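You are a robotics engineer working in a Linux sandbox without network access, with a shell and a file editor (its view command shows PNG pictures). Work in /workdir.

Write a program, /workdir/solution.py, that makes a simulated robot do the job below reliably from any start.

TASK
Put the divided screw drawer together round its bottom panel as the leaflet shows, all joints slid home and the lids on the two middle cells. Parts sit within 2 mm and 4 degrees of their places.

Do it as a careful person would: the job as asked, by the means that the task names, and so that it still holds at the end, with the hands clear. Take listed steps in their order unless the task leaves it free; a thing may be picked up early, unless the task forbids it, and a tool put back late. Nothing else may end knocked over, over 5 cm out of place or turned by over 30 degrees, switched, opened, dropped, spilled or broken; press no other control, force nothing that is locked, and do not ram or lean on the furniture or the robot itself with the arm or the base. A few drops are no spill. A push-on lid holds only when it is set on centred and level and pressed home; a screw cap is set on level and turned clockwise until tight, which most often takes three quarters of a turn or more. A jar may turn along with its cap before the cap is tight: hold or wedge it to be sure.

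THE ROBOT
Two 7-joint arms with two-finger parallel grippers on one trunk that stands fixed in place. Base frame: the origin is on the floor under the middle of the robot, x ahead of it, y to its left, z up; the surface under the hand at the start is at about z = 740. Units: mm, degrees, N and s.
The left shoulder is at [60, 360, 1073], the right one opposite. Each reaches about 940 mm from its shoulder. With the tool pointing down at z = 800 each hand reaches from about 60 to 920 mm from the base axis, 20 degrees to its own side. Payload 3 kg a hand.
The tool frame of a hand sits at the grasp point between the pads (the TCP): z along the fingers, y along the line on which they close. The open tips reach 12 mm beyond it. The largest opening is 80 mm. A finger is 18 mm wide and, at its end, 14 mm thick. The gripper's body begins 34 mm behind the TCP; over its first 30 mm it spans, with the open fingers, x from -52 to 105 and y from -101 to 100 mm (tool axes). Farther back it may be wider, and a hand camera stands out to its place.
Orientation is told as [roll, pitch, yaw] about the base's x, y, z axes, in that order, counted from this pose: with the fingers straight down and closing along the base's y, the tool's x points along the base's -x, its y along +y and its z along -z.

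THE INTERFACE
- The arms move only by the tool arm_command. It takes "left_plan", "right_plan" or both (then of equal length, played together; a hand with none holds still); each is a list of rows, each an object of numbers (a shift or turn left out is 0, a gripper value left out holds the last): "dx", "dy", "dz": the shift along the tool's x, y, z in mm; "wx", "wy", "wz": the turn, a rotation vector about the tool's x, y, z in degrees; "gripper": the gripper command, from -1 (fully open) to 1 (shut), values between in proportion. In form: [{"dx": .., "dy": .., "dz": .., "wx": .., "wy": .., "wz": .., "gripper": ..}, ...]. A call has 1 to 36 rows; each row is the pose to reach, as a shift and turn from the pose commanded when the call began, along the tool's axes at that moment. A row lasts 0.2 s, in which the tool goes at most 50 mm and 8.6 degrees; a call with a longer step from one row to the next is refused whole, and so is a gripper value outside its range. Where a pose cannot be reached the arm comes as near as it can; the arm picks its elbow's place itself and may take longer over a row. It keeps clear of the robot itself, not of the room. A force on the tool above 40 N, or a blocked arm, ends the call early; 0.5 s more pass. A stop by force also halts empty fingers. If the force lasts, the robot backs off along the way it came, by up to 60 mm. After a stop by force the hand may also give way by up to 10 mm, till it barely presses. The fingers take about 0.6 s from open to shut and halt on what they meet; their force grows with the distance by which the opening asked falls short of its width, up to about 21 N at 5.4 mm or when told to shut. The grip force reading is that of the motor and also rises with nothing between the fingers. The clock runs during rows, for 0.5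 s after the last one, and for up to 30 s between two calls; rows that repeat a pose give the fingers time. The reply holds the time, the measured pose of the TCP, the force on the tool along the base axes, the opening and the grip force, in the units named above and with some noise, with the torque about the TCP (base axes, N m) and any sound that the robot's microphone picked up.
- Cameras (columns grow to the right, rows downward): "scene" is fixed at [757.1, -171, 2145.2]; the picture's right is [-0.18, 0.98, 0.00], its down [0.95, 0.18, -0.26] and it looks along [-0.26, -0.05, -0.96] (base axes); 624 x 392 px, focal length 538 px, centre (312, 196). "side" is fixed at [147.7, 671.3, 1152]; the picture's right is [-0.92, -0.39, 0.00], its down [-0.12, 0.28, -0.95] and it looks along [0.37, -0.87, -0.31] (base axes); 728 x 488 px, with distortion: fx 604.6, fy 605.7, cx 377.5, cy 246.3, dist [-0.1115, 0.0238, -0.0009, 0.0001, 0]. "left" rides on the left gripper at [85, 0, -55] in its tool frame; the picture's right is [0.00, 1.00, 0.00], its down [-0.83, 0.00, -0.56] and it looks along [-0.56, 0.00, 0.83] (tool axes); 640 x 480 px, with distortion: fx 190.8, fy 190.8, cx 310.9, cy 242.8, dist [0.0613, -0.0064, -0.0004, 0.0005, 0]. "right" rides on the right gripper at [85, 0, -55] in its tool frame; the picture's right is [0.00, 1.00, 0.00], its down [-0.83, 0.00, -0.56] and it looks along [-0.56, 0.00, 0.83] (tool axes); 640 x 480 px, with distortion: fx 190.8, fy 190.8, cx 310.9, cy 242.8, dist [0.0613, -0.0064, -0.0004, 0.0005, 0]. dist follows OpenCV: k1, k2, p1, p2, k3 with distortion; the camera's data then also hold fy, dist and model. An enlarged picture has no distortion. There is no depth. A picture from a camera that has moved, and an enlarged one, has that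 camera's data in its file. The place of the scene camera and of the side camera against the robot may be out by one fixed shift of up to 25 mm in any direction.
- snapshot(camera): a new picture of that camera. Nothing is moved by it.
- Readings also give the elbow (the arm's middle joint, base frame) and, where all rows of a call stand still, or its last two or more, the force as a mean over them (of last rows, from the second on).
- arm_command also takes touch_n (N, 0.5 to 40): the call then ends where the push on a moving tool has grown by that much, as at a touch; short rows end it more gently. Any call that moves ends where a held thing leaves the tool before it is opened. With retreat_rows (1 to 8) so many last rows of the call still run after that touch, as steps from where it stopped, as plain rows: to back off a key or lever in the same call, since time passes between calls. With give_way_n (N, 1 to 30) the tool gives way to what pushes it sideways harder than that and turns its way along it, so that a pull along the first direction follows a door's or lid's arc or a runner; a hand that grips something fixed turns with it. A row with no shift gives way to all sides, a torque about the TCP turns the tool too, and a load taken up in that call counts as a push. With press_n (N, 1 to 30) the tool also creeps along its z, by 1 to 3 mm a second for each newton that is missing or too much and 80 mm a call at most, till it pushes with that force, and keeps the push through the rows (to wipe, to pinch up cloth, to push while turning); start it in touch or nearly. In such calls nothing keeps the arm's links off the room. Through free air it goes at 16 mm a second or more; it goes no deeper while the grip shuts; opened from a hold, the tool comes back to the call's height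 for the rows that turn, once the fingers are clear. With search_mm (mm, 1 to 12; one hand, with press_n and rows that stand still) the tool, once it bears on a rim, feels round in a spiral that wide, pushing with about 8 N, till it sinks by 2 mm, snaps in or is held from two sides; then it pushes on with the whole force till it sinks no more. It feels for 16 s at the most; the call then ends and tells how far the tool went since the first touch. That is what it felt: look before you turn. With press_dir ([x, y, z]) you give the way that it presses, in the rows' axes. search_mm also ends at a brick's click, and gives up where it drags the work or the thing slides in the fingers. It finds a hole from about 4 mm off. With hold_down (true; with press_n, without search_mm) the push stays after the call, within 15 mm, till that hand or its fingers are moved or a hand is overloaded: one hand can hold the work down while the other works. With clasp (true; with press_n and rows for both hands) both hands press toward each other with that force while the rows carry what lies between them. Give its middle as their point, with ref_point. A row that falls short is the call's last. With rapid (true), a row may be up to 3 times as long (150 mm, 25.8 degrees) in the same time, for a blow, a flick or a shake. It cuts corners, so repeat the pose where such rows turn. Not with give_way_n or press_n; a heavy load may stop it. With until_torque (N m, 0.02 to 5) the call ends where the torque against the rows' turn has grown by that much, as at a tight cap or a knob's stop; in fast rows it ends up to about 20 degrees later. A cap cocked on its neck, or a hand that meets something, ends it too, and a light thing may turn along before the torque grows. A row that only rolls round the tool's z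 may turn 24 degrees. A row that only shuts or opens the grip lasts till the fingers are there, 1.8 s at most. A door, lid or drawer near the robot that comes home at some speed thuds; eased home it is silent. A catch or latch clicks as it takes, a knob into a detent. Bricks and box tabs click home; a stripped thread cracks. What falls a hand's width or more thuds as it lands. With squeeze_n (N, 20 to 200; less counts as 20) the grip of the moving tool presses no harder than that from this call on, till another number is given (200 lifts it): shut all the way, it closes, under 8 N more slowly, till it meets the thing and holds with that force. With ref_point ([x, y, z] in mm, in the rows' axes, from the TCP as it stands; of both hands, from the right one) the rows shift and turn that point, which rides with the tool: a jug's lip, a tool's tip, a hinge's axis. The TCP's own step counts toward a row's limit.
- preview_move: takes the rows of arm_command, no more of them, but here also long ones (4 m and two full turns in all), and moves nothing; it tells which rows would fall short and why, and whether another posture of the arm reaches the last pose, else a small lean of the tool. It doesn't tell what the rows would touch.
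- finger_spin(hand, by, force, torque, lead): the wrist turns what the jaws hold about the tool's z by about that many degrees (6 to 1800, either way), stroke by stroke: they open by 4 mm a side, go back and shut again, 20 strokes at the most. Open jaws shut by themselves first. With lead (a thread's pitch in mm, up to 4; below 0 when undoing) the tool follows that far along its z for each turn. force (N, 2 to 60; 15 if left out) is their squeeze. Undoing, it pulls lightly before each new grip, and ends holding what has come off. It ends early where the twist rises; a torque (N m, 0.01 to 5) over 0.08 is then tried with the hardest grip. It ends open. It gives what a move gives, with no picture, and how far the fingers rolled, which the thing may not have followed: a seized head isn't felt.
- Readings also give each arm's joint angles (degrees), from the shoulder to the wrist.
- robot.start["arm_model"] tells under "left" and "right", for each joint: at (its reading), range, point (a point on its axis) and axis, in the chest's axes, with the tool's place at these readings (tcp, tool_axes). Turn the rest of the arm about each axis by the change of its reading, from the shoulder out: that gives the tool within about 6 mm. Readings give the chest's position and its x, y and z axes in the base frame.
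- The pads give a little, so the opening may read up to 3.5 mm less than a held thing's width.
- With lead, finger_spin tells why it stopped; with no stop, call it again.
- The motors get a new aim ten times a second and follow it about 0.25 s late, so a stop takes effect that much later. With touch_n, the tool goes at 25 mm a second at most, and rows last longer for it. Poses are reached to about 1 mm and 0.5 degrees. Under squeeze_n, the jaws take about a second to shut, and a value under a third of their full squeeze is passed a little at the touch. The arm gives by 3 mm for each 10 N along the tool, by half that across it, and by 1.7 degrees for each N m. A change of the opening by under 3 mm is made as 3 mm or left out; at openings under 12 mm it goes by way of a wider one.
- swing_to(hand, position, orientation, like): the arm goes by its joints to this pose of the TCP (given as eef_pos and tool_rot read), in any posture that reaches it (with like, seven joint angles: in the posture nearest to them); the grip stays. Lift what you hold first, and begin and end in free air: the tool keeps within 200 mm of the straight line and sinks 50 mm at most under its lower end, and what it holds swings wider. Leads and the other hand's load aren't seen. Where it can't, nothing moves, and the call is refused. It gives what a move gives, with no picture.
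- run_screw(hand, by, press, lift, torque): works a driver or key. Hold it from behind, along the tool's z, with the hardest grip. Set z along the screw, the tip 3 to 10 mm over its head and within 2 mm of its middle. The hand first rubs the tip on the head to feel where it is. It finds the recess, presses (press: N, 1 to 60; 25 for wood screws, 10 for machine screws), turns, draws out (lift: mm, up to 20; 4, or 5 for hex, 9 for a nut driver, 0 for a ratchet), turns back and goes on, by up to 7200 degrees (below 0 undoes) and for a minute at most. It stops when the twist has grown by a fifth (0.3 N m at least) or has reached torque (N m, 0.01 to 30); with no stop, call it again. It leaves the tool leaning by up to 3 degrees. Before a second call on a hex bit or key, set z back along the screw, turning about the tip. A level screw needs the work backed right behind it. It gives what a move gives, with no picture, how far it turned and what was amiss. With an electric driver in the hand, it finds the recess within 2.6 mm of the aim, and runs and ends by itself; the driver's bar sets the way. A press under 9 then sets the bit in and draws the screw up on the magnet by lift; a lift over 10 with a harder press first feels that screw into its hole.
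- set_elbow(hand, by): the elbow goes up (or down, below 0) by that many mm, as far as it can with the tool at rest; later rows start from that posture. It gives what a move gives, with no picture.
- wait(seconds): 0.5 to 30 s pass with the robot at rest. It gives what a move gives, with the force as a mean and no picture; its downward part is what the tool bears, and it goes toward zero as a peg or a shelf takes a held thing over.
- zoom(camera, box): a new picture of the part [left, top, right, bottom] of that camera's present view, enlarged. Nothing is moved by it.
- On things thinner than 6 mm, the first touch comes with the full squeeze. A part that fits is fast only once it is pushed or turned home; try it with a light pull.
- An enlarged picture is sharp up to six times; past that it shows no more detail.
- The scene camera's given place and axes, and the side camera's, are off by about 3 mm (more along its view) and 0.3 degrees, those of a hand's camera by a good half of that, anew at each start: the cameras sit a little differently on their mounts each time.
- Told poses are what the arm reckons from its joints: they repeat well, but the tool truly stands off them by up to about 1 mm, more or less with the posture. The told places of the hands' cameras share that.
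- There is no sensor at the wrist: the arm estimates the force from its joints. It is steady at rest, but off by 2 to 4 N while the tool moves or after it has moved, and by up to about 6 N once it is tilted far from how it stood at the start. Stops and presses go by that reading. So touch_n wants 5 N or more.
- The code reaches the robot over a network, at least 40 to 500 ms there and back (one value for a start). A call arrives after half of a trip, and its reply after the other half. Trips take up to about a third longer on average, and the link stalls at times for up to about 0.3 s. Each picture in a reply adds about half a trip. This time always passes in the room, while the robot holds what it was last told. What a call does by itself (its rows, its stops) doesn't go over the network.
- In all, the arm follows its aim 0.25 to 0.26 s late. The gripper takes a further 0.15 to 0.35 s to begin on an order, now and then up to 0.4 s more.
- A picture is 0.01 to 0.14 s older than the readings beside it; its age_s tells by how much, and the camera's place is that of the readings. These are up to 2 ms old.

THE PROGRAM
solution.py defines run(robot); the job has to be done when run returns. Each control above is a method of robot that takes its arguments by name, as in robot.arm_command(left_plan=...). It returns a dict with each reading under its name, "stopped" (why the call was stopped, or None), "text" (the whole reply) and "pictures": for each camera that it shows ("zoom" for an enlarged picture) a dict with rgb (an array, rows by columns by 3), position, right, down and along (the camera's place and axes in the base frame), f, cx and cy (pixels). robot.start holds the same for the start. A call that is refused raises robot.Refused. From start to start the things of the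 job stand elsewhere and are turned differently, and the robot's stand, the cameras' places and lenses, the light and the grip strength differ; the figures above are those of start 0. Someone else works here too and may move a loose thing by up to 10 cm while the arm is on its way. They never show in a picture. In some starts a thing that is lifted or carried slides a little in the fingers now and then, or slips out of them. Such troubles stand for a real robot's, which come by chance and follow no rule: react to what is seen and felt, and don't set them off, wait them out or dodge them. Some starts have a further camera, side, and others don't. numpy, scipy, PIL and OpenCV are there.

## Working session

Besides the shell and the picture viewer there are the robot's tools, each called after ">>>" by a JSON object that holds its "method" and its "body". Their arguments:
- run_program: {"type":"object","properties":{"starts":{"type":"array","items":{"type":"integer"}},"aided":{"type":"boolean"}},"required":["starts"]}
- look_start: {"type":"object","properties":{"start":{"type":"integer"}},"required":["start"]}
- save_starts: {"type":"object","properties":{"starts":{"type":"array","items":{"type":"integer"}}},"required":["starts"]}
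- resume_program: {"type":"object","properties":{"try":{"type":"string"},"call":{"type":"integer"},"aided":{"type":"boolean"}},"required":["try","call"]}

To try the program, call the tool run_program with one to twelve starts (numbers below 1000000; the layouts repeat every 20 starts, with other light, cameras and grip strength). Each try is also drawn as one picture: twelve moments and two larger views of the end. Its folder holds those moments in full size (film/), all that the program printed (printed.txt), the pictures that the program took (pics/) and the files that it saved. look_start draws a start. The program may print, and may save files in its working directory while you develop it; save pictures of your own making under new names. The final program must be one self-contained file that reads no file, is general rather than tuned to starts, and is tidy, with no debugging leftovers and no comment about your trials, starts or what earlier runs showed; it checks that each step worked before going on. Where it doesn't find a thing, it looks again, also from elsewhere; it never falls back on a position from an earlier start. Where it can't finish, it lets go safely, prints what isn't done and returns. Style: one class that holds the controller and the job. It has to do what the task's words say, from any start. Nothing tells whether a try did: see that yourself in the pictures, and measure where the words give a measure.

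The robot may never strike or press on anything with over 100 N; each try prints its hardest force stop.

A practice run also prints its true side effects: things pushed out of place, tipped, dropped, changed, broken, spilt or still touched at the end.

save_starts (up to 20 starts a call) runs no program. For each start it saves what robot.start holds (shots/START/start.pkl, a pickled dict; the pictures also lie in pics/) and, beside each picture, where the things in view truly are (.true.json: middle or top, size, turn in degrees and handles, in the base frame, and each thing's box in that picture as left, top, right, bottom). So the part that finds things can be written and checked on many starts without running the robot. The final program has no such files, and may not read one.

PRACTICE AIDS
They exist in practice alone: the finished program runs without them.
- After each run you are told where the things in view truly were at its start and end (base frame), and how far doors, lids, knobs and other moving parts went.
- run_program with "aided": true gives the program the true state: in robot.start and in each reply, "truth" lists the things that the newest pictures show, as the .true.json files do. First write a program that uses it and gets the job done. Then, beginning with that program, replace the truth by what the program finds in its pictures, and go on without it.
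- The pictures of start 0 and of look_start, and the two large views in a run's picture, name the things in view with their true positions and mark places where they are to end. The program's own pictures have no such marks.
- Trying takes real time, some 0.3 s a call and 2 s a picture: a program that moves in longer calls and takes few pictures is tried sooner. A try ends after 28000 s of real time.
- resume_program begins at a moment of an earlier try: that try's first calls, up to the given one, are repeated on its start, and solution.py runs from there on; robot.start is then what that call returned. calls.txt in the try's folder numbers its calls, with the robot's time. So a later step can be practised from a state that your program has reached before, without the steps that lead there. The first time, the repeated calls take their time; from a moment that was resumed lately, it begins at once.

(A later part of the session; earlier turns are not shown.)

```bash
cd /workdir; cat dev/src/a_geometry.py; cat dev/t27.py; cat dev/harness.py dev/dropper.py
```

```text
"""Puts the divided screw drawer together round its bottom panel.

All lengths are in mm and all angles in degrees. A pose is a 4 x 4 matrix. A board's own frame lies in its
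middle: x along it, y through it towards the inside of the drawer, z up.
"""
from contextlib import suppress
from functools import cache
from itertools import permutations, product
from types import SimpleNamespace as Record

import cv2
import numpy as np
from scipy.spatial.transform import Rotation

TABLE = 740.0
SHOULDER = {"left": np.array([60.0, 360.0]), "right": np.array([60.0, -360.0])}
OTHER = {"left": "right", "right": "left"}


# ---------------------------------------------------------------- poses

def pose(x=0.0, y=0.0, z=0.0, yaw=0.0, pitch=0.0, roll=0.0):
    T = np.eye(4)
    T[:3, :3] = Rotation.from_euler("xyz", [roll, pitch, yaw], degrees=True).as_matrix()
    T[:3, 3] = x, y, z
    return T


DOWN = pose(pitch=180)


def to_pose(step):
    """The pose of a shift and a rotation vector."""
    T = pose(*step[:3])
    T[:3, :3] = Rotation.from_rotvec(np.array(step[3:], float), degrees=True).as_matrix()
    return T


def to_step(T):
    return np.r_[T[:3, 3], Rotation.from_matrix(T[:3, :3]).as_rotvec(degrees=True)]


def inv(T):
    return np.linalg.inv(T)


def adjoint(T):
    """Carries a small step from the frame T into the frame in which T is given."""
    R = T[:3, :3]
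    return np.block([[R, np.radians(np.cross(T[:3, 3], R.T).T)], [0 * R, R]])


def apply(T, points):
    return np.asarray(points, float) @ T[:3, :3].T + T[:3, 3]


def unit(v):
    return v / (np.linalg.norm(v, axis=-1, keepdims=True) + 1e-12)


def wrap(angle, period=360.0):
    return (angle + period / 2) % period - period / 2


def yaw_of(T):
    return np.degrees(np.arctan2(T[1, 0], T[0, 0]))


def tilt_of(T):
    return np.degrees(np.arccos(np.clip(T[2, 2], -1, 1)))


def levelled(T, z=None):
    return pose(T[0, 3], T[1, 3], T[2, 3] if z is None else z, yaw_of(T))


def raised(T, by):
    return pose(z=by) @ T


# ---------------------------------------------------------------- the parts' shapes

ROUNDING = 0.5


def prism_edges(outline, axis, low, high):
    """Convex edges of a counter-clockwise outline drawn out along an axis: both ends and both faces' normals."""
    def lift(q, h):
        return np.insert(np.asarray(q, float), axis, h)

    ring = np.array(outline, float)
    way = unit(np.roll(ring, -1, 0) - ring)
    out = np.c_[way[:, 1], -way[:, 0]]
    edges = []
    for i, q in enumerate(ring):
        nxt = ring[(i + 1) % len(ring)]
        for h, sign in ((low, -1), (high, 1)):
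            edges.append((lift(q, h), lift(nxt, h), lift((0, 0), sign), lift(out[i], 0)))
        if way[i - 1] @ out[i] > 0.3:
            edges.append((lift(q, low), lift(q, high), lift(out[i - 1], 0), lift(out[i], 0)))
    return edges


def notched(half_x, half_y, notches=()):
    """A rectangle with notches (middle, mouth, floor, depth) in its +y side."""
    ring = [(-half_x, -half_y), (half_x, -half_y), (half_x, half_y)]
    for x, mouth, floor, depth in sorted(notches, reverse=True):
        ring += [(x + mouth / 2, half_y), (x + floor / 2, half_y - depth),
                 (x - floor / 2, half_y - depth), (x - mouth / 2, half_y)]
    return ring + [(-half_x, half_y)]


def slotted(half_x, xs):
    """A divider's profile: chamfered corners, and slots from the upper edge to the middle."""
    end, flat = half_x, half_x - 1.3
    ring = [(-end, -21.7), (-flat, -23), (flat, -23), (end, -21.7), (end, 21.7), (flat, 23)]
    for x in sorted(xs, reverse=True):
        ring += [(x + 4.4, 23), (x + 3.4, 22), (x + 3.4, 0), (x - 3.4, 0), (x - 3.4, 22), (x - 4.4, 23)]
    return np.array(ring + [(-flat, 23), (-end, 21.7)])


def make_shape(size, edges, solids=None, blur=0.15):
    """Points a millimetre apart on the edges, with their directions and faces, and boxes that hide things.
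    The blur is how far from its edge a step in colour may show."""
    rows = []
    for a, b, n1, n2 in edges:
        length = np.linalg.norm(b - a)
        for s in np.linspace(0.8, length - 0.8, int(length)) if length > 2.5 else ():
            rows.append((a + (b - a) * s / length - ROUNDING * (n1 + n2) / (1 + n1 @ n2), (b - a) / length, n1, n2))
    points, along, n1, n2 = np.array(rows).transpose(1, 0, 2)
    half = np.array(size, float) / 2
    corners = np.array(list(product((-1, 1), repeat=3))) * half
    solids = [np.array(s, float) for s in solids or [(-half, half)]]
    return Record(half=half, corners=corners, points=points, along=along, n1=n1, n2=n2, solids=solids, blur=blur)


def make_shapes():
    def dados(*xs):
        return [(x, 6.8, 6.8, 3.4) for x in xs]

    def block(x, y, z):
        return make_shape((x, y, z), prism_edges(notched(x / 2, y / 2), 2, -z / 2, z / 2))

    sockets = [(x, 7.7, 10.7, 7.3) for x in (-109, 109)]
    wall = make_shape((254, 16, 72), prism_edges(notched(127, 8, dados(-53, 0, 53) + sockets), 2, -36, 36))
    tongue = np.array([(76, -3.25), (83, -4.7), (83, 4.7), (76, 3.25)])
    side = make_shape((166, 12, 72), prism_edges(notched(76, 6, dados(-26.5, 26.5)), 2, -36, 36)
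                      + prism_edges(tongue, 2, -27, 33) + prism_edges(-tongue, 2, -27, 33),
                      [((-76, -6, -36), (76, 6, 36)), ((-83, -3.3, -27), (83, 3.3, 33))])
    short = make_shape((159, 6, 46), prism_edges(slotted(79.5, (-26.5, 26.5)), 1, -3, 3))
    long = make_shape((212, 6, 46), prism_edges(-slotted(106, (-53, 0, 53)), 1, -3, 3))
    knob = 7.1 * np.exp(2j * np.pi * np.arange(12) / 12)
    lid = make_shape((52, 52, 25), prism_edges(notched(25.7, 25.7), 2, -5.5, -1.5)
                     + prism_edges(notched(23, 23), 2, -12.5, -5.5)
                     + [edge for k, edge in enumerate(prism_edges(np.c_[knob.real, knob.imag], 2, -2, 12.5)) if k % 3 < 2],
                     [((-25.7, -25.7, -5.5), (25.7, 25.7, -1.5)), ((-23, -23, -12.5), (23, 23, -5)),
                      ((-5.5, -5.5, -2), (5.5, 5.5, 12.5))], blur=0.35)
    return {"front": wall, "back": wall, "side": side, "short": short, "long": long, "lid": lid,
            "panel": block(215, 162, 6), "stand4": block(100, 224, 24), "stand5": block(100, 282, 24)}


SHAPES = make_shapes()

# What the stands hold: kind, place across the stand, turn.
RACKS = {"stand4": [("long", -87, 0), ("long", -29, 0), ("front", 29, 0), ("back", 87, 180)],
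         "stand5": [("short", -116, 0), ("short", -58, 0), ("short", 0, 0), ("side", 58, 180), ("side", 116, 180)]}
SLOT_FLOOR = 8.0


def thing(kind, T):
    return Record(kind=kind, shape=SHAPES[kind], T=T)


def rack(kind):
    """A stand at the origin with its boards."""
    return [thing(kind, pose(z=TABLE + 12))] + [
        thing(k, pose(0, y, TABLE + SLOT_FLOOR + SHAPES[k].half[2], turn)) for k, y, turn in RACKS[kind]]


def without(items, excluded):
    return [item for item in items if not any(item is other for other in excluded)]


def bottom_of(t):
    return apply(t.T, t.shape.corners)[:, 2].min()


def solids_of(things):
    return [(t.T, s) for t in things for s in t.shape.solids]


def hand_outline(tool, gap):
    """Boxes that cover what a hand's camera sees of its own hand."""
    g = gap / 2
    boxes = [((-55, -110, -100), (26, 110, -31))]
    for lo, hi in (((-11, g - 0.5, -13), (11, g + 16, 14)), ((-12, g + 3, -24), (12, g + 30, 2)),
                   ((-14, g + 6, -40), (14, g + 42, -12))):
        boxes += [(lo, hi), ((lo[0], -hi[1], lo[2]), (hi[0], -lo[1], hi[2]))]
    return [(tool, np.array(b, float)) for b in boxes]


def border(lo, hi, z, spacing=10.0):
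    """Points round a level rectangle."""
    xs, ys = (np.linspace(a, b, int(np.ceil((b - a) / spacing)) + 1) for a, b in zip(lo, hi))
    return np.array([(x, y, z) for x in xs for y in ys if x in xs[[0, -1]] or y in ys[[0, -1]]])


@cache
def hand_points(gap):
    """Points on the underside of a hand, in the tool's frame: its bar, its two cameras and its fingers."""
    fingers = [(x, side * (gap / 2 + y), z) for x, side in product((-9, 9), (-1, 1))
               for y, z in ((0, 12), (7, 12), (14, 12), (15, -9), (29, -24))]
    return np.concatenate([border((-21, -102), (21, 102), -34, 14), border((-53, -19), (-28, 19), -41, 14),
                           border((70, -14), (108, 14), -41, 14), fingers,
                           list(product((-32, 32), (-102, 102), (-85,)))])


def hand_boxes(gap):
    """Boxes round a hand and the way that it comes, and last the space between its fingers. They leave out the last
    4 mm of the fingertips, which may touch."""
    boxes = [((-22, -102, -200), (22, 102, -34)), ((-33, -102, -200), (33, 102, -60)), ((-54, -20, -200), (108, 20, -41))]
    for width, front in ((14, 8), (22, -9), (30, -16)):
        boxes += [((-9, y, -200), (9, y + width, front)) for y in (gap / 2, -gap / 2 - width)]
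    return np.array(boxes + [((-9, -gap / 2, -200), (9, gap / 2, 8))])


def separation(frames, boxes, solids):
    """For each frame, how far at least its boxes are from the solids; below zero where they overlap."""
    least = np.full(len(frames), np.inf)
    for T, solid in solids:
        local = inv(T @ pose(*solid.mean(0))) @ frames
        own = local[:, :3, :3].transpose(0, 2, 1)
        crossed = np.cross(own[:, :, None], np.eye(3)).reshape(-1, 9, 3) + 1e-6
        axes = unit(np.concatenate([0 * own + np.eye(3), own, crossed], 1)).transpose(0, 2, 1)
        middles = np.mean(boxes, axis=-2) @ own + local[:, None, :3, 3]
        spans = np.ptp(solid, axis=0)[None] @ np.abs(axes) + np.ptp(boxes, axis=-2) @ np.abs(own @ axes)
        least = np.minimum(least, (np.abs(middles @ axes) - spans / 2).max(2).min(1))
    return least


TABLE_TOP = np.eye(4), np.array([(-2000, -2000, 0), (2000, 2000, TABLE)])
from t26 import *
def state(run,n):
    v=load_view(run,n); p=max([t for t in v.things],key=lambda t:tilt_of(t.T)); th=without(v.things,[p]); return p,th
run='../runs/032_start49'
ns=view_numbers(run); seen=[]
for n in ns[-130:]:
    p,th=state(run,n)
    if tilt_of(p.T)>30 and not any(np.linalg.norm(p.T[:3,3]-q)<5 for q in seen):
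        seen.append(p.T[:3,3]); os_=with_hands(rescues(p,th,[],[]),ground); print(n,fmt(p.T),len(os_),desc(os_[0]) if os_ else '')
        if os_:
            o=os_[0]; hs=handovers(o.hand,'lid',o.grip.T,52); print(fmt(inv(o.grip.T)),len(hs),[(fmt(inv(h.grip.T)),[(int(tilt_of(T@DOWN)),int(wrist_turn(k,T))) for k,T in h.tools.items()]) for h in hs[:2]])
        show(n,p,th,th)
import sys,pickle,time; sys.path.insert(0,'/workdir/dev')
from dbg import *
class Spy:
    def __init__(s,robot,job): s._r=robot; s._j=job; s.start=robot.start; s.Refused=robot.Refused; s.n=0
    def __getattr__(s,name):
        f=getattr(s._r,name)
        def call(**k):
            r=f(**k); s.n+=1; j=s._j
            if r.get('truth'): j.truth=r['truth']
            if 'left_eef_pos' in r:
                h='left' if 'left_plan' in k else 'right' if 'right_plan' in k else k.get('hand','right')
                j.out('   #%d %s %s t%.0f'%(s.n,name[:5],h[0],r['clock']),r[h+'_eef_pos'],r[h+'_tool_rot'],'F',r[h+'_contact_force'],'T',r[h+'_ft_torque'],'g',r[h+'_finger_gap'],'J',[int(q) for q in r[h+'_joint angles']],{a:b for a,b in k.items() if 'plan' not in a and a!='hand'} or '',(r['stopped'] or '')[:100],r.get('heard',''),'' if r['text'].startswith(('clock','stopped')) else r['text'].split('clock')[0][:300])
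                j.last=r
            return r
        return call
class Dev(DrawerJob):
    def __init__(s,robot):
        s.f=open('log.txt','w'); s.truth=robot.start.get('truth'); s.nv=0
        if not all(h in robot.start.get('pictures',{}) for h in SHOULDER):
            robot.start['pictures']={h:robot.snapshot(camera=h)['pictures'][h] for h in SHOULDER}
        DrawerJob.__init__(s,Spy(robot,s))
    def out(s,*a): print(*a,file=s.f,flush=True)
    def log(s,*a):
        w=[]
        for x in a:
            if isinstance(x,Record) and hasattr(x,'support'): w.append('sup %.2f m%.2f n%d step %s'%(x.support,x.merit,x.seen,x.step))
            elif isinstance(x,np.ndarray) and x.shape==(4,4): w.append(fmt(x))
            elif isinstance(x,float): w.append('%.2f'%x)
            else: w.append(x)
        s.out(*w)
    def look(s,hand,points=None):
        v=DrawerJob.look(s,hand,points); n=s.robot.n
        d=dict(vars(v)); d['image']=None
        pickle.dump((d,[(t.kind,t.T) for t in s.things],s.truth,None if not s.held else (s.held.hand,s.held.part.kind,s.held.grip)),open('v%03d.pkl'%n,'wb'))
        s.out('   #%d view %s f%.0f'%(n,hand,v.f))
        return v

def restore(j,run,n,names):
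    """state of an earlier try at view n"""
    for k in [k for k in view_numbers(run) if k<=n]:
        d,things,tr,held=pickle.load(open(f'{run}/v{k:03d}.pkl','rb'))
        j.mount[d['hand']]=inv(d['told'])@d['camera']
    j.things=[thing(k,T) for k,T in things]; P=[t for t in j.things if t.kind=='panel'][0]; j.built={'panel':P}
    for st in STEPS[:names]:
        j.built[st.name]=min([t for t in j.things if t.kind==st.kind],key=lambda t:np.linalg.norm((t.T-P.T@st.place)[:3,3]))
from harness import *
import random
class Dropper(Dev):
    """opens the fingers at chosen moments of the job"""
    def __init__(s,robot,count=4,only=None,modes=('lift','lift','carry')):
        Dev.__init__(s,robot); s.rng=random.Random(int(abs(robot.start['left_eef_pos'][0])*977+abs(robot.start['right_eef_pos'][1])*131)+SEED)
        s.plan={n:s.rng.choice(modes) for n in s.rng.sample(only or [st.name for st in STEPS],count)}; s.armed=None; s.out('NOTE plan',s.plan)
    def insert(s,step):
        s.armed=s.plan.pop(step.name,None); s.z0=s.aim[s.held.hand][2,3]-24
        return Dev.insert(s,step)
    def play(s,hand,poses,opening=None,**o):
        if s.armed and s.held and hand==s.held.hand:
            k=None
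            if s.armed=='lift':
                z=s.z0+s.rng.uniform(70,95); k=next((i for i,T in enumerate(poses) if T[2,3]>z),None)
            if k is None and np.linalg.norm((poses[-1]-s.aim[hand])[:2,3])>30: k=s.rng.randrange(len(poses)) if s.armed!='above' else len(poses)-1
            if k is not None:
                s.armed=None; part=s.held.part; k=min(k,30); poses=(list(poses)+[poses[-1]]*3)[:k+3]
                rows=s.rows(hand,poses); rows[hand+'_plan'][max(k-1,0)]['gripper']=float(1-(THICKNESS[part.kind]+5)/40)
                s.read(s.robot.arm_command(**rows)); s.follow(hand,poses[-1],0.1); s.held=None
                Dev.grip(s,hand,0); s.strays.append(part); s.out('NOTE DROP',part.kind,fmt(part.T))
                raise Trouble('the part slipped out of the fingers')
        return Dev.play(s,hand,poses,opening,**o)
    def hunt(s,part):
        try: Dev.hunt(s,part)
        finally:
            tr=[t for t in s.truth or [] if KIND.get(t['name'])==part.kind]
            if tr:
                t=min(tr,key=lambda t:np.linalg.norm(t['centre']-part.T[:3,3])); s.out('NOTE truth err',(part.T[:3,3]-t['centre']).round(),'tilt',t.get('tilt'))
SEED=0
class Tosser(Dropper):
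    """drops parts on the mat in odd attitudes and takes them up again"""
    def toss(s,kinds):
        s.prepare()
        for kind in kinds:
            s.out('=====',kind)
            try:
                parts=[t for t in s.things if t.kind==kind]; s.rng.shuffle(parts)
                c=next(c for c in (s.choose_carry([p],p.T) for p in parts) if c); s.pick(c); h=c.hand
                s.rise(h,915); p=s.frame()[:2,3]+(s.rng.uniform(-60,60),s.rng.uniform(-60,60))
                T=pose(*p,s.rng.uniform(860,900),bearing(h,pose(*p))+s.rng.uniform(-60,60))@pose(roll=s.rng.choice((-1,1))*s.rng.uniform(20,55),pitch=s.rng.uniform(-30,0)*(kind=='lid'))@DOWN
                s.travel(h,T); part=s.held.part; s.held=None; s.grip(h,40); s.strays.append(part)
                s.out('NOTE DROP',kind,fmt(part.T))
            except Trouble as e: s.out('TROUBLE',e)
            for k in range(4):
                try:
                    s.recover()
                    while s.strays: s.unload(); s.rescue(s.strays[0])
                    s.unload(); break
                except (Trouble,s.robot.Refused) as e: s.out('TROUBLE',e)
            else: break
        s.withdraw()
```

```bash
cd /workdir; cat dev/t26.py dev/t6.py dev/dbg.py; grep -E "NOTE|TROUBLE|=====" runs/037_start75/log.txt | cut -c1-200 | head -60; grep -n "view" runs/037_start75/log.txt | tail -12
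```

```text
from t25 import *
ground=np.full(MAP_SHAPE,TABLE,np.float32)
def show(tag,part,th,built=()):
    t0=time.time()
    loose=[t for t in without(th,built) if t.kind in THICKNESS and carries(t,t.T,height_map(ground,without(th,[t])+[part]))]; fixed=without(th,loose)
    os_=with_hands(rescues(part,fixed,loose,[]),ground); sh=[]
    if not os_ or os_[0].cost>250: sh=with_hands(shoves(part,fixed,loose,ground>0),ground)
    else: return
    print(tag,part.kind,'tilt%d z%d'%(tilt_of(part.T),part.T[2,3]),desc(os_[0]) if os_ else 'none','| sh',*( ['c%d'%sh[0].cost,'op',sh[0].opening,'lean %d'%tilt_of(sh[0].tools[0]@DOWN),(inv(part.T)[:3,:3]@(sh[0].tools[1]-sh[0].tools[0])[:3,3]).round()] if sh else ['none']),'%.1fs'%(time.time()-t0))
if __name__=='__main__':
  for s,i,kind,T,th in states(): show((s,i),thing(kind,T),[thing(*t) for t in th])
  for r in ('028_start47','028_start49'):
    v=load_view('../runs/'+r,view_numbers('../runs/'+r)[-1]); p=max([t for t in v.things],key=lambda t:tilt_of(t.T))
    show(r,p,without(v.things,[p]),[t for t in v.things if t.kind=='front'])
from dbg import *
run=sys.argv[1]; ns=[int(a) for a in sys.argv[2:]]
ims=[]
for n in ns:
    v=load_view(run,n)
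    ths=v.things
    near=[t for t in ths if np.linalg.norm(t.T[:2,3]-v.tool[:2,3])<200]
    if v.held:
        for t in near:
            if t.kind==v.held[1] and np.linalg.norm(t.T[:3,3]-(v.tool@v.held[2])[:3,3])<60: t.T=v.tool@v.held[2]
    im=overlay(v,[] if '-' in __import__('os').environ.get('O','') else near,k=1.5 if 0 else 2,top_only=False)
    cv2.putText(im,str(n),(10,40),0,1.3,(0,255,255),2)
    ims.append(im)
sheet(ims,2,'/workdir/pics/a.png',900)
import numpy as np, cv2, pickle, json, sys
sys.path.insert(0,'/workdir/dev')
import job as J
from job import *
KIND={'drawer bottom panel':'panel','walnut drawer front':'front','drawer back':'back','dovetailed drawer side':'side','short divider':'short','long divider':'long','walnut cell lid':'lid','four-slot stand':'stand4','five-slot stand':'stand5'}
def truth_things(tr):
    return [thing(KIND[t['name']],pose(*t['centre'],t['yaw'])) for t in tr if t['name'] in KIND]
def tool_of(r,h):
    a=r[h+'_tool_rot']; return pose(*r[h+'_eef_pos'],a[2],a[1],a[0])@DOWN
def start_views(s):
    st=pickle.load(open(f'/workdir/shots/{s}/start.pkl','rb'))
    return [make_view(st['pictures'][h],h,tool_of(st,h),80) for h in ('left','right')]
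def overlay(view,things,others=(),k=2,top_only=True,gamma=.7,crop=None):
    im=(255*(np.clip(view.image,0,255)/255)**gamma).astype(np.uint8)
    im=cv2.resize(im,None,fx=k,fy=k,interpolation=cv2.INTER_CUBIC)[...,::-1].copy()
    e=trace([view],things,others,2,top_only) if things else None
    if e is not None:
        w=e.width; t=(e.strength*np.exp(-.5*(e.offset/w[:,None])**2)).sum(1)
        for (u,v),g in zip((project(view,e.points)+.5)*k,t):
            cv2.circle(im,(int(u*16-8),int(v*16-8)),8,(255,255,0) if g>.08 else (0,0,255),-1,cv2.LINE_AA,4)
    return im
def sheet(ims,cols,out,w=None):
    if w: ims=[cv2.resize(i,(w,w*i.shape[0]//i.shape[1]),interpolation=cv2.INTER_AREA) for i in ims]
    H=max(i.shape[0] for i in ims); W=max(i.shape[1] for i in ims)
    S=np.zeros((H*((len(ims)+cols-1)//cols),W*cols,3),np.uint8)
    for n,i in enumerate(ims): S[n//cols*H:n//cols*H+i.shape[0],n%cols*W:n%cols*W+i.shape[1]]=i if i.ndim==3 else i[...,None]
    cv2.imwrite(out,S)
def fmt(T): return '(%.2f %.2f %.2f | y%.2f p%.2f r%.2f)'%(*T[:3,3],*Rotation.from_matrix(T[:3,:3]).as_euler('xyz',degrees=True)[::-1])
np.set_printoptions(precision=2,suppress=True,linewidth=200)
import glob
def load_view(run,n):
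    from PIL import Image
    d,things,tr,held=pickle.load(open(f'{run}/v{n:03d}.pkl','rb'))
    f=[f for f,m in pic_index(run) if np.allclose(m['position'],d['told'][:3,3],atol=1e-3) and abs(m['f']-d['f'])<1e-3 and abs(m['cy']-.5-d['centre'][1])<1e-3 and int(f.split('/')[-1].split('_')[0])>=n][0]
    v=Record(**d); v.image=cv2.GaussianBlur(np.asarray(Image.open(f).convert('RGB'),np.float32),(0,0),.8)
    v.things=[thing(k,T) for k,T in things]; v.truth=tr; v.held=held; v.n=n
    return v
def view_numbers(run): return sorted(int(f.split('/v')[-1][:-4]) for f in glob.glob(f'{run}/v*.pkl'))

import functools
@functools.lru_cache(None)
def pic_index(run): return [(f,json.load(open(f[:-3]+'json'))) for f in sorted(glob.glob(f'{run}/pics/*.png'),key=lambda f:int(f.split('/')[-1].split('_')[0]))]
NOTE plan {'left side': 'above', 'lid 2': 'carry', 'short divider 2': 'above'}
===== front
===== left side
NOTE DROP side (544.65 -156.84 888.70 | y177.90 p-0.00 r0.00)
TROUBLE the part slipped out of the fingers
NOTE unwind [-78.8, -29.2, 40.5, 142.7, 21.2, 62.1, -52.4]
NOTE hunt side (554.69 -98.06 745.20 | y168.77 p-0.05 r86.07)
NOTE truth err [-1.  1. -1.] tilt 90
TROUBLE not found: panel
NOTE hunt side (554.34 -97.93 744.85 | y168.77 p-0.11 r86.40)
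NOTE truth err [-2.  1. -1.] tilt 90
NOTE hunt front (419.70 -260.82 750.35 | y-96.72 p0.09 r93.88)
NOTE truth err [-1.  0. -1.] tilt 95
===== front
NOTE cost 1088.67
NOTE shove right (645.56 -116.05 754.71 | y168.77 p0.00 r-180.00) (606.32 -108.26 754.71 | y168.77 p0.00 r-180.00) 14
NOTE hunt side (553.19 -97.72 744.83 | y168.83 p-0.05 r86.66)
NOTE truth err [-2.  1. -1.] tilt 90
NOTE cost 1089.11
NOTE shove right (644.43 -115.74 754.77 | y-11.17 p0.00 r180.00) (605.19 -107.99 754.77 | y-11.17 p0.00 r180.00) 14
NOTE hunt side (528.53 -92.52 744.78 | y168.64 p-0.08 r86.59)
NOTE truth err [-1.  1. -1.] tilt 90
NOTE cost 1080.27
NOTE shove right (619.71 -110.84 754.68 | y-11.36 p0.00 r180.00) (580.50 -102.96 754.68 | y-11.36 p0.00 r180.00) 14
NOTE hunt side (522.79 -91.29 744.48 | y168.64 p-0.02 r86.73)
NOTE truth err [-2.  1. -2.] tilt 90
NOTE cost 1079.57
NOTE shove right (613.97 -109.61 754.45 | y-11.36 p0.00 r180.00) (574.75 -101.73 754.45 | y-11.36 p0.00 r180.00) 14
NOTE hunt side (508.39 -88.64 744.84 | y168.41 p-0.09 r86.58)
NOTE truth err [-1.  0. -1.] tilt 90
TROUBLE no hand gets at the fallen side
NOTE unwind [36.0, -52.3, -57.4, 143.9, -43.5, 75.8, 5.4]
NOTE hunt side (507.44 -88.24 744.92 | y168.45 p-0.11 r86.60)
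NOTE truth err [-2.  1. -1.] tilt 90
NOTE hunt front (420.19 -261.31 750.18 | y-96.73 p0.08 r92.91)
NOTE truth err [-1. -0. -1.] tilt 95
NOTE unwind [25.0, -41.2, -49.9, 145.0, -32.9, 67.9, -3.1]
===== front
NOTE cost 1139.76
NOTE shove right (603.46 -107.86 754.77 | y-101.55 p0.00 r180.00) (485.89 -83.83 754.77 | y-101.55 p0.00 r180.00) 0
NOTE hunt side (389.90 -64.52 744.93 | y168.44 p-0.11 r86.58)
NOTE truth err [-1.  0. -1.] tilt 90
TROUBLE no hand gets at the fallen side
NOTE unwind [27.7, -43.9, -52.2, 144.7, -35.4, 69.7, -1.1]
NOTE hunt side (389.87 -64.43 744.50 | y168.44 p-0.05 r86.53)
NOTE truth err [-1.  1. -2.] tilt 90
NOTE unwind [-142.2, 54.4, 121.7, 143.6, -45.1, 77.4, 6.7]
NOTE hunt front (420.20 -261.17 749.90 | y-96.74 p0.17 r92.46)
NOTE truth err [-1. -0. -1.] tilt 95
===== front
TROUBLE no hand gets at the fallen side
NOTE hunt side (389.81 -64.45 744.82 | y168.43 p-0.02 r86.63)
NOTE truth err [-1.  1. -1.] tilt 90
NOTE hunt front (420.21 -261.35 750.30 | y-96.76 p0.08 r92.88)
NOTE truth err [-1. -0. -1.] tilt 95
NOTE unwind [44.7, -63.4, -60.9, 142.4, -51.7, 84.8, 12.3]
===== front
TROUBLE no hand gets at the fallen side
NOTE hunt side (389.99 -64.45 744.69 | y168.46 p-0.07 r86.52)
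NOTE truth err [-1.  1. -1.] tilt 90
1064:   #504 view left f372
1067:   #506 view left f372
1070:   #508 view left f371
1073:   #510 view left f369
1082:   #513 view left f371
1085:   #515 view left f371
1088:   #517 view left f370
1091:   #519 view left f370
1098:   #521 view left f191
1101:   #523 view left f191
1109:   #527 view right f191
1112:   #529 view right f191
```

```bash
cd /workdir; cat dev/src/b_vision.py
```

```text
# ---------------------------------------------------------------- pictures

def make_view(picture, hand, tool, gap):
    told = np.eye(4)
    told[:3, :3] = Rotation.from_matrix(np.array([picture[k] for k in ("right", "down", "along")]).T).as_matrix()
    told[:3, 3] = picture["position"]
    image = cv2.GaussianBlur(np.asarray(picture["rgb"], np.float32), (0, 0), 0.8)
    return Record(image=image, told=told, camera=told, hand=hand, tool=tool, gap=gap, f=picture["f"],
                  centre=np.array([picture["cx"], picture["cy"]]) - 0.5, dist=picture.get("dist"))


def project(view, points):
    """Pixel places of points; those behind the camera land far outside the picture."""
    q = apply(inv(view.camera), points)
    x = np.clip(q[..., :2] / np.maximum(q[..., 2:], 1e-3), -2.5, 2.5)
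    if view.dist is not None:
        r2 = np.minimum((x * x).sum(-1, keepdims=True), 5.0)
        x = x * (1 + view.dist[0] * r2 + view.dist[1] * r2 * r2)
    return np.where(q[..., 2:] > 1, x * view.f + view.centre, -1e4)


def hidden(eye, points, solids):
    """Which points lie behind one of the boxes."""
    out = np.zeros(len(points), bool)
    for T, (lo, hi) in solids:
        back = inv(T)
        start = apply(back, eye)
        ray = apply(back, points) - start + 1e-9
        a, b = (lo + 0.4 - start) / ray, (hi - 0.4 - start) / ray
        enter, leave = np.minimum(a, b).max(1), np.maximum(a, b).min(1)
        out |= (enter < leave) & (enter < 1) & (leave > 0)
    return out


def in_sight(view, points, solids=(), border=3):
    uv = project(view, points)
    seen = ((uv > border) & (uv < np.array(view.image.shape[1::-1]) - 1 - border)).all(1)
    seen[seen] = ~hidden(view.camera[:3, 3], points[seen], list(solids) + hand_outline(view.tool, view.gap))
    return seen


def sample(view, uv):
    uv = uv.astype(np.float32)
    return cv2.remap(view.image, uv[..., 0], uv[..., 1], cv2.INTER_CUBIC, borderMode=cv2.BORDER_REPLICATE)


def is_mat(rgb):
    """From 0 to 1: how much a colour is the green of the mat."""
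    return np.clip((np.log((rgb[..., 1] + 4) / (np.maximum(rgb[..., 0], 0) + 4)) - 0.12) / 0.14, 0, 1)


# ---------------------------------------------------------------- fitting shapes to the edges in pictures

def trace(views, things, others, reach, top_only):
    """Looks across the things' visible edges, `reach` mm to both sides, for steps in colour."""
    solids = solids_of(list(things) + list(others))
    slots = np.arange(-20, 21)
    found = []
    for (number, view), (owner, t) in product(enumerate(views), enumerate(things)):
        eye, R = view.camera[:3, 3], t.T[:3, :3]
        points, along = apply(t.T, t.shape.points), t.shape.along @ R.T
        n1, n2, ray = t.shape.n1 @ R.T, t.shape.n2 @ R.T, unit(eye - points)
        f1, f2 = (n1 * ray).sum(1), (n2 * ray).sum(1)
        top = ((n1[:, 2] > 0.6) & (f1 > 0)) | ((n2[:, 2] > 0.6) & (f2 > 0))
        keep = top if top_only else top | (np.maximum(f1, f2) > 0.02)
        across = unit(np.cross(along, ray))
        middle = unit(n1 + n2)
        rim = across * np.sign((across * middle).sum(1, keepdims=True))
        points = points + ROUNDING * np.where((f1 * f2 < 0)[:, None], rim, middle)
        for side in (-1.0, 1.0):
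            keep[keep] = in_sight(view, (points + side * across + 3 * ray)[keep], solids, 5)
        keep[keep] = in_sight(view, points[keep], solids, 5)
        if not keep.any():
            continue
        points, along, across = points[keep], along[keep], across[keep]
        uv = project(view, points)
        way, slide = project(view, points + across) - uv, project(view, points + along) - uv
        pixel = 1 / np.linalg.norm(way, axis=1)
        step = np.maximum(pixel, reach / 19)
        line = uv[:, None] + (way * step[:, None])[:, None] * slots[:, None]
        profile = sum(sample(view, line + k * unit(slide)[:, None]) for k in (-1.2, 0, 1.2)) / 3
        slope = np.sqrt((np.diff(profile, axis=1) ** 2).mean(2))
        a, b, c = slope[:, :-2], slope[:, 1:-1], slope[:, 2:]
        peak = (b > a) & (b >= c)
        offset = (slots[1:-2] + 0.5 + np.where(peak, (a - c) / (2 * (a - 2 * b + c) - 1e-6), 0)) * step[:, None]
        excess = np.maximum(b - 1.2 - 0.12 * b.max(1, keepdims=True), 0)
        aloft = (f1 * f2 < 0)[keep] & (points[:, 2] > TABLE + 30)
        weight = np.where(aloft, 1.0, np.where(top[keep], 0.7, 0.2)) * np.minimum(np.linalg.norm(slide, axis=1), 1)
        found.append((points, across, pixel, step, offset, peak * excess / (excess + 6), weight,
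                      np.hypot(0.7 * step, t.shape.blur), np.full(len(points), number), np.full(len(points), owner)))
    if not found:
        return None
    names = "points", "across", "pixel", "step", "offset", "strength", "weight", "width", "view", "owner"
    return Record(**{name: np.concatenate(column) for name, column in zip(names, zip(*found))})


def leverage(edges, frame):
    """How far each edge point moves across its edge for a small step of the frame."""
    across = edges.across @ frame[:3, :3]
    return np.c_[across, np.radians(np.cross(apply(inv(frame), edges.points), across))]


def rarity(J, most):
    """More weight for the few edge points that tell of a direction of which the others tell nothing."""
    return np.clip((np.abs(J) / (np.abs(J).mean(0) + 1e-6)).max(1), 1, most)


def best_shift(edges, J, window):
    """Tries all steps within the window and gives the one that puts the most edges on steps in colour."""
    grain = np.median(edges.step)
    axes = [np.linspace(-w, w, 2 * int(min(12, np.ceil(w * np.abs(j).max() / grain))) + 1) for w, j in zip(window, J.T)]
    steps = np.array(list(product(*axes)))
    blurred = cv2.GaussianBlur(edges.strength, (7, 1), 1.1)
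    weight = edges.weight * rarity(J[:, np.array(window) > 0], 3)
    pick = np.arange(0, len(J), len(J) // 1500 + 1)
    slot = np.rint(steps @ (J[pick] / edges.step[pick, None]).T + 18.5).astype(int)
    return steps[np.argmax(blurred[pick, np.clip(slot, 0, 37)] @ weight[pick])]


def settle(edges, J, sigma, step, done, gates):
    """Robust least squares for the step; `done` is the way already gone from the prior, whose spread is sigma."""
    prior = 1 / np.maximum(np.array(sigma, float), 1e-5) ** 2
    noise = 15 * (0.1 ** 2 + (0.25 * edges.pixel) ** 2)
    for gate in gates:
        pull = edges.strength * np.exp(-0.5 * ((edges.offset - (J @ step)[:, None]) / edges.width[:, None] / gate) ** 2)
        total = pull.sum(1)
        trust = total / (total + 0.06)
        weight = edges.weight * trust / noise
        info = (J.T * weight) @ J + np.diag(prior)
        step = np.linalg.solve(info, (J.T * weight) @ ((pull * edges.offset).sum(1) / (total + 1e-9)) - prior * done)
    return Record(step=step, trust=trust, support=np.average(trust, weights=edges.weight + 1e-9), seen=edges.weight.sum(),
                  merit=np.average(trust, weights=edges.weight * rarity(J[:, :2], 5) + 1e-9))


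def fit(views, things, others=(), sigma=(20, 20, 0, 0, 0, 10), window=(0,) * 6, frame=None, top_only=True):
    """The rigid motion of the things, searched within the window along the frame's axes, that fits the pictures.

    The result holds the motion (in the base frame), the share of the edges that the pictures support and how
    much edge was in sight. The things themselves are left where they are.
    """
    frame = things[0].T if frame is None else frame
    done, result = np.zeros(6), None
    size = max(np.linalg.norm(apply(inv(frame) @ t.T, t.shape.corners), axis=1).max() for t in things)
    for first in (True, False, False):
        here = frame @ to_pose(done)
        moved = [thing(t.kind, here @ inv(frame) @ t.T) for t in things]
        search = first and any(window)
        reach = np.linalg.norm(window[:3]) + np.radians(max(window[3:])) * size if search else 2.0
        edges = trace(views, moved, others, reach, top_only and not search)
        if edges is None or len(edges.points) < 12:
            return Record(motion=np.eye(4), step=np.zeros(6), support=0.0, merit=0.0, seen=0.0)
        J = leverage(edges, here)
        start = best_shift(edges, J, window) if search else np.zeros(6)
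        result = settle(edges, J, sigma, start, done, (2.5, 2, 1.5, 1.2, 1, 1) if first else (1.5, 1.2, 1, 1))
        done = to_step(to_pose(done) @ to_pose(result.step))
    result.step, result.motion = done, frame @ to_pose(done) @ inv(frame)
    return result


def fit_from(starts, views, kind, others, worth=lambda result: result.merit, **options):
    """The best of the fits of one thing that begin at each of several poses."""
    results = [fit(views, [thing(kind, T)], others, **options) for T in starts]
    for result, T in zip(results, starts):
        result.T = result.motion @ T
    return max(results, key=worth)


def fit_together(views, things, others, sigmas, lenses, lens_sigma, reach):
    """Moves each thing by itself, and corrects the cameras, till all pictures agree. Pictures with the same number
    in `lenses` share one correction. Gives the share of each thing's edges that the pictures support."""
    starts = [t.T for t in things], [view.camera for view in views]
    sigma = np.array(list(sigmas) + [lens_sigma] * (max(lenses) + 1), float)
    done = np.zeros_like(sigma)
    for reach, gates in ((reach, np.linspace(reach, 2, 5)), (3, (2.5, 2, 1.5, 1)), (2, (1.5, 1, 1))):
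        edges = trace(views, things, others, reach, True)
        if edges is None:
            return np.zeros(len(things))
        J = np.zeros((len(edges.points), *done.shape))
        for number, t in enumerate(things):
            J[edges.owner == number, number] = leverage(edges, t.T)[edges.owner == number]
        for number, (view, lens) in enumerate(zip(views, lenses)):
            J[edges.view == number, len(things) + lens] = -leverage(edges, view.camera)[edges.view == number]
        result = settle(edges, J.reshape(len(J), -1), sigma.ravel(), np.zeros(done.size), done.ravel(), gates)
        done += result.step.reshape(done.shape)
        for t, T, step in zip(things, starts[0], done):
            t.T = T @ to_pose(step)
        for view, T, lens in zip(views, starts[1], lenses):
            view.camera = T @ to_pose(done[len(things) + lens])
    totals = [np.bincount(edges.owner, weight, len(things)) for weight in (edges.weight * result.trust, edges.weight)]
    return totals[0] / (totals[1] + 1)


# ---------------------------------------------------------------- searching the table

CELL = 2.0
MAP_ORIGIN = np.array([60.0, -1000.0])
MAP_SHAPE = (560, 860)
MAP_POINTS = MAP_ORIGIN + CELL * np.dstack(np.indices(MAP_SHAPE))


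def plan_view(views, z, solids=()):
    """The pictures laid flat at height z: where mat shows, what is seen at all, and the direction of edges."""
    grid = np.dstack([MAP_POINTS, np.full(MAP_SHAPE, z)])
    mat, count, field = (np.zeros(MAP_SHAPE, kind) for kind in (np.float32, np.float32, np.complex64))
    for view in views:
        coarse = grid[::4, ::4]
        seen = in_sight(view, coarse.reshape(-1, 3), solids).reshape(coarse.shape[:2])
        seen &= unit(view.camera[:3, 3] - coarse)[..., 2] > 0.45
        seen = cv2.erode(seen.astype(np.uint8), np.ones((3, 3))).repeat(4, 0).repeat(4, 1)
        flat = sample(view, project(view, grid))
        slope = (cv2.Sobel(flat, -1, 0, 1) + 1j * cv2.Sobel(flat, -1, 1, 0)) / 8
        turn = (slope ** 2).mean(2)
        field += seen * turn / (np.abs(turn) + 25)
        mat = np.maximum(mat, seen * is_mat(flat))
        count += seen
    field /= np.maximum(count, 1)
    field = np.dstack([cv2.GaussianBlur(f, (0, 0), 1.1) for f in (field.real.copy(), field.imag.copy())])
    return Record(mat=mat, seen=count > 0, field=field)


def map_cells(points):
    cells = np.rint((np.asarray(points)[..., :2] - MAP_ORIGIN) / CELL).astype(int)
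    return tuple(np.moveaxis(np.clip(cells, 0, np.array(MAP_SHAPE) - 1), -1, 0))


def top_face(t, count):
    """Points round the thing's upper face, and their outward directions."""
    lo, hi = t.shape.solids[0]
    up = np.argmax(np.abs(t.T[2, :3]))
    points, normals = [], []
    for axis, end in product((k for k in range(3) if k != up), (0, 1)):
        run = 3 - up - axis
        n = int(np.clip((hi[run] - lo[run]) / 20, 1, count))
        for s in (np.arange(n) + 0.5) / n:
            q = np.zeros(3)
            q[[up, axis, run]] = (hi if t.T[2, up] > 0 else lo)[up], (lo, hi)[end][axis], lo[run] + s * (hi - lo)[run]
            points.append(q)
            normals.append(np.eye(3)[axis] * (2 * end - 1))
    return apply(t.T, points), np.array(normals) @ t.T[:3, :3].T


def scan(plans, things, allowed, yaws, count, on_mat=True):
    """The likeliest places on the table for a group of things given at the origin; plans(z) is a plan view."""
    points, normals = (np.concatenate(c) for c in zip(*(top_face(t, 5) for t in things)))
    ring = points + 9 * normals
    ring = ring[~hidden_from_above(ring, things)]
    rows, columns = np.nonzero(allowed[80:-80, 80:-80])
    if not len(rows):
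        return []
    lo, hi = np.array([rows.min(), columns.min()]) + 80, np.array([rows.max(), columns.max()]) + 81

    def cut(layer, point):
        i, j = np.clip(np.rint(point[:2] / CELL).astype(int), -80, 80)
        return layer[lo[0] + i:hi[0] + i:2, lo[1] + j:hi[1] + j:2]

    scores = []
    for yaw in yaws:
        turn, score = pose(yaw=yaw), 0
        for p, n in zip(apply(turn, points), apply(turn, normals)):
            plan = plans(round(p[2]))
            field = cut(plan.field, p)
            score = score + (1.5 * (field[..., 0] * (n[0] ** 2 - n[1] ** 2) + field[..., 1] * (2 * n[0] * n[1]))
                             - cut(plan.mat, p - 3 * n)) / len(points)
        for p in apply(turn, ring) if on_mat else ():
            score += cut(plans(round(points[:, 2].min())).mat, p) / len(ring)
        scores.append(np.where(cut(allowed, np.zeros(2)), score, -9))
    scores, found = np.array(scores), []
    for _ in range(count):
        k, i, j = np.unravel_index(np.argmax(scores), scores.shape)
        found.append((scores[k, i, j], pose(*(MAP_ORIGIN + CELL * (lo + 2 * np.array([i, j]))), 0, yaws[k])))
        scores[np.abs(wrap(np.array(yaws) - yaws[k])) < 20, max(i - 4, 0):i + 5, max(j - 4, 0):j + 5] = -9
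    return found


def hidden_from_above(points, things, margin=4.0):
    out = np.zeros(len(points), bool)
    for t in things:
        local = apply(inv(t.T), np.c_[points[:, :2], np.full(len(points), t.T[2, 3])])
        out |= (np.abs(local) < t.shape.half + margin).all(1)
    return out


def footprint(corners):
    cover = np.zeros(MAP_SHAPE, np.uint8)
    return cv2.fillConvexPoly(cover, cv2.convexHull(np.column_stack(map_cells(corners)[::-1]).astype(np.int32)), 1) > 0


def widened(layer, margin):
    size = 2 * round(margin / CELL) + 1
    return cv2.dilate(layer, cv2.getStructuringElement(cv2.MORPH_ELLIPSE, (size, size)))


def height_map(ground, things, margin=4.0):
    """The height of the ground with the things on it, each made wider by the margin."""
    heights = ground.copy()
    for T, solid in solids_of(things):
        corners = apply(T, list(product(*solid.T)))
        heights = np.maximum(heights, footprint(corners) * np.float32(corners[:, 2].max()))
    return widened(heights, margin)


def above(heights, points, clearance=0.5):
    return (points[..., 2] > heights[map_cells(points)] + clearance).all(-1)


def narrowed(mask, margin):
    return widened((~mask).astype(np.uint8), margin) == 0


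def largest(mask):
    _, labels, stats, _ = cv2.connectedComponentsWithStats(mask.astype(np.uint8))
    return labels == 1 + np.argmax(np.r_[stats[1:, cv2.CC_STAT_AREA], 0])


def mat_of(plan):
    """The whole mat, with what stands on it."""
    green = largest(widened(narrowed(plan.mat > 0.5, 6).astype(np.uint8), 6) > 0)
    return footprint(MAP_POINTS[green]) if green.any() else green


def ground_of(views, things, mat):
    """The height of the table. The large thing on it that is no part is the leaflet, which leans back."""
    plan = plan_view(views, TABLE, solids_of(things))
    core = largest(narrowed(mat & plan.seen & (plan.mat < 0.5), 30))
    behind = np.maximum.accumulate(widened(core.astype(np.uint8), 30), axis=0)
    return (TABLE + 2.2 * CELL * np.cumsum(behind, axis=0)).astype(np.float32)


# ---------------------------------------------------------------- searching for a fallen part

def strange_edges(view, things):
    """The direction of a picture's edges, as a doubled angle; faint where the things account for them."""
    turn = (((cv2.Sobel(view.image, -1, 1, 0) + 1j * cv2.Sobel(view.image, -1, 0, 1)) / 8) ** 2).mean(2)
    known = np.zeros(turn.shape, np.uint8)
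    edges = trace([view], things, (), 2.0, False)
    if edges:
        known[tuple(np.rint(project(view, edges.points)).astype(int).T[::-1])] = 1
    field = turn / (np.abs(turn) + 4) * (1 - 0.75 * cv2.dilate(known, np.ones((5, 5))))
    return cv2.GaussianBlur(field.real, (0, 0), 1.2) + 1j * cv2.GaussianBlur(field.imag, (0, 0), 1.2)


def evidence(view, starts, ends):
    """How much of each line in space, from -1 to 1, runs along strange edges in the picture."""
    a, b = (project(view, points) @ (1, 1j) for points in (starts, ends))
    uv = a[..., None] + (b - a)[..., None] * np.linspace(0.04, 0.96, 12)
    height, width = view.strange.shape
    inside = (uv.real > 0) & (uv.real < width - 1) & (uv.imag > 0) & (uv.imag < height - 1)
    uv = np.rint(uv * inside)
    field = (view.strange[uv.imag.astype(int), uv.real.astype(int)] * inside).mean(-1)
    return -(field * np.exp(-2j * np.angle(b - a))).real


def sight_lines(view):
    """The rays to both ends of the longest straight strange edges in an enlarged picture."""
    found = cv2.createLineSegmentDetector(quant=0.8).detect(np.clip(view.image[..., 0], 0, 255).astype(np.uint8))[0]
    ends = np.zeros((0, 2, 2)) if found is None else found.reshape(-1, 2, 2)
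    rays = np.dstack([(ends - view.centre) / view.f, np.ones(ends.shape[:2])]) @ view.camera[:3, :3].T
    merit = evidence(view, *(view.camera[:3, 3] + 300 * rays).transpose(1, 0, 2))
    return rays[np.argsort(-(merit - 0.2) * np.linalg.norm(ends[:, 0] - ends[:, 1], axis=1))[:60]]


def strange_lines(views, longest, count):
    """The straight edges in space that the pictures agree on best, as pairs of ends."""
    rays, lines = [sight_lines(view) for view in views], []
    for i, j in permutations(range(len(views)), 2):
        eye, planes = views[i].camera[:3, 3], np.cross(rays[j][:, 0], rays[j][:, 1])
        depths = planes @ (views[j].camera[:3, 3] - eye) / (rays[i] @ planes.T + 1e-9)
        lines.append((eye + depths.transpose(0, 2, 1)[..., None] * rays[i][:, None]).reshape(-1, 2, 3))
    lines = np.concatenate(lines)
    lengths = np.linalg.norm(lines[:, 0] - lines[:, 1], axis=1)
    likely = (np.abs(lines[..., 2] - TABLE - 75) < 79).all(1) & (lengths > 25) & (lengths < longest + 8)
    lines, lengths = lines[likely], lengths[likely]
    scores = np.sort([evidence(view, lines[:, 0], lines[:, 1]) for view in views], axis=0)[-3:].min(0) * lengths ** 0.5
    best = []
    while len(best) < count and len(lines):
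        best.append(lines[np.argmax(scores)])
        apart = np.linalg.norm(np.cross(lines - best[-1][0], unit(best[-1][1] - best[-1][0])), axis=2).max(1) > 6
        lines, scores = lines[apart], scores[apart]
    return best


def box_evidence(views, poses, half, axes=(0, 1, 2)):
    """For a box at each of the poses: the length of its edges along these axes that the pictures support."""
    total = 0
    for axis, signs in product(axes, product((-1, 1), repeat=2)):
        middle, way = np.insert(signs, axis, 0) * half, np.eye(3)[axis] * half
        starts, ends = (poses[:, :3, :3] @ (middle + s * way) + poses[:, :3, 3] for s in (-1, 1))
        for view in views:
            eyes = np.einsum("nji,nj->ni", poses[:, :3, :3], view.camera[:3, 3] - poses[:, :3, 3])
            facing = ((eyes - middle) * np.sign(middle)).max(1) > 0
            total = total + facing * 2 * half[axis] * (evidence(view, starts, ends) - 0.15)
    return total / len(views)


def poses_along(line, views, shape):
    """The likeliest poses, with their evidence, of a part that has one of its long or its end edges on the line."""
    lo, hi = shape.solids[0]
    length, way = np.linalg.norm(line[1] - line[0]), unit(line[1] - line[0])
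    frame = pose(*line.mean(0), np.degrees(np.arctan2(way[1], way[0])), -np.degrees(np.arcsin(way[2])))
    for endwise in range(1 + (length < hi[2] - lo[2] + 8)):
        half = ((hi - lo) / 2)[::1 - 2 * endwise]
        rolled = frame @ rollings() @ pose(0, *half[1:])
        lowest = rolled[:, 2, 3] - np.abs(rolled[:, 2, 1:3]) @ half[1:]
        scores = box_evidence(views, rolled, np.r_[length / 2, half[1:]], [0, 2][:1 + endwise]) - 999 * (lowest < TABLE - 4)
        play = max(half[0] - length / 2, 0) + 8
        for _ in range(3):
            k = np.argmax(scores)
            scores[max(k - 4, 0):k + 5] = -np.inf
            slid = rolled[k] @ np.array([pose(x) for x in np.arange(-play, play, 2)])
            totals = box_evidence(views, slid, half)
            yield totals.max(), slid[totals.argmax()] @ pose(pitch=90 * endwise) @ pose(*-(lo + hi) / 2)


@cache
def rollings():
    return np.array([pose(yaw=flip) @ pose(roll=roll) for flip in (0, 180) for roll in range(0, 360, 2)])


def sunk(part, things):
    """The share of the part that lies in the table or in other things."""
    lo, hi = part.shape.solids[0]
    points = apply(part.T, lo + (hi - lo) * np.array(list(product(np.linspace(0.1, 0.9, 5), repeat=3))))
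    inside = points[:, 2] < TABLE
    for T, (lo, hi) in solids_of(things):
        inside |= ((apply(inv(T), points) > lo) & (apply(inv(T), points) < hi)).all(1)
    return inside.mean()


def find_fallen(views, part, things):
    """The pose in which the pictures show the part among the things; None if they do not. A board is taken to have
    rolled in its fall, but not to have swapped its ends."""
    for view in views:
        view.strange = strange_edges(view, things)
    lines = strange_lines(views, 2 * part.shape.half[0], 32)
    guesses = sorted((guess for line in lines for guess in poses_along(line, views, part.shape)), key=lambda g: -g[0])
    middle, tried, results = pose(*part.shape.solids[0].mean(0)), [], []

    def worth(result):
        return result.seen * (result.support - 0.5) * (sunk(thing(part.kind, result.T), things) < 0.45)

    for T in [part.T] + [T for _, T in guesses]:
        corners = apply(T, part.shape.corners)
        if (len(results) == 9 or sunk(thing(part.kind, T), things) > 0.45
                or any(np.linalg.norm(corners[:, None] - other, axis=2).min(1).max() < 7 for other in tried)):
            continue
        flips = [T @ middle @ pose(yaw=180 * (T[:3, 0] @ part.T[:3, 0] < 0), roll=roll) @ inv(middle) for roll in (0, 180)]
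        results.append(fit_from(flips, views, part.kind, things, worth,
                                sigma=(5, 5, 5, 5, 3, 3), window=(4, 3, 3, 0, 0, 0), top_only=False))
        tried += [corners, apply(results[-1].T, part.shape.corners)]
    best = max(results, key=worth, default=None)
    return best.T if best and best.support > 0.62 and worth(best) > 200 else None
```

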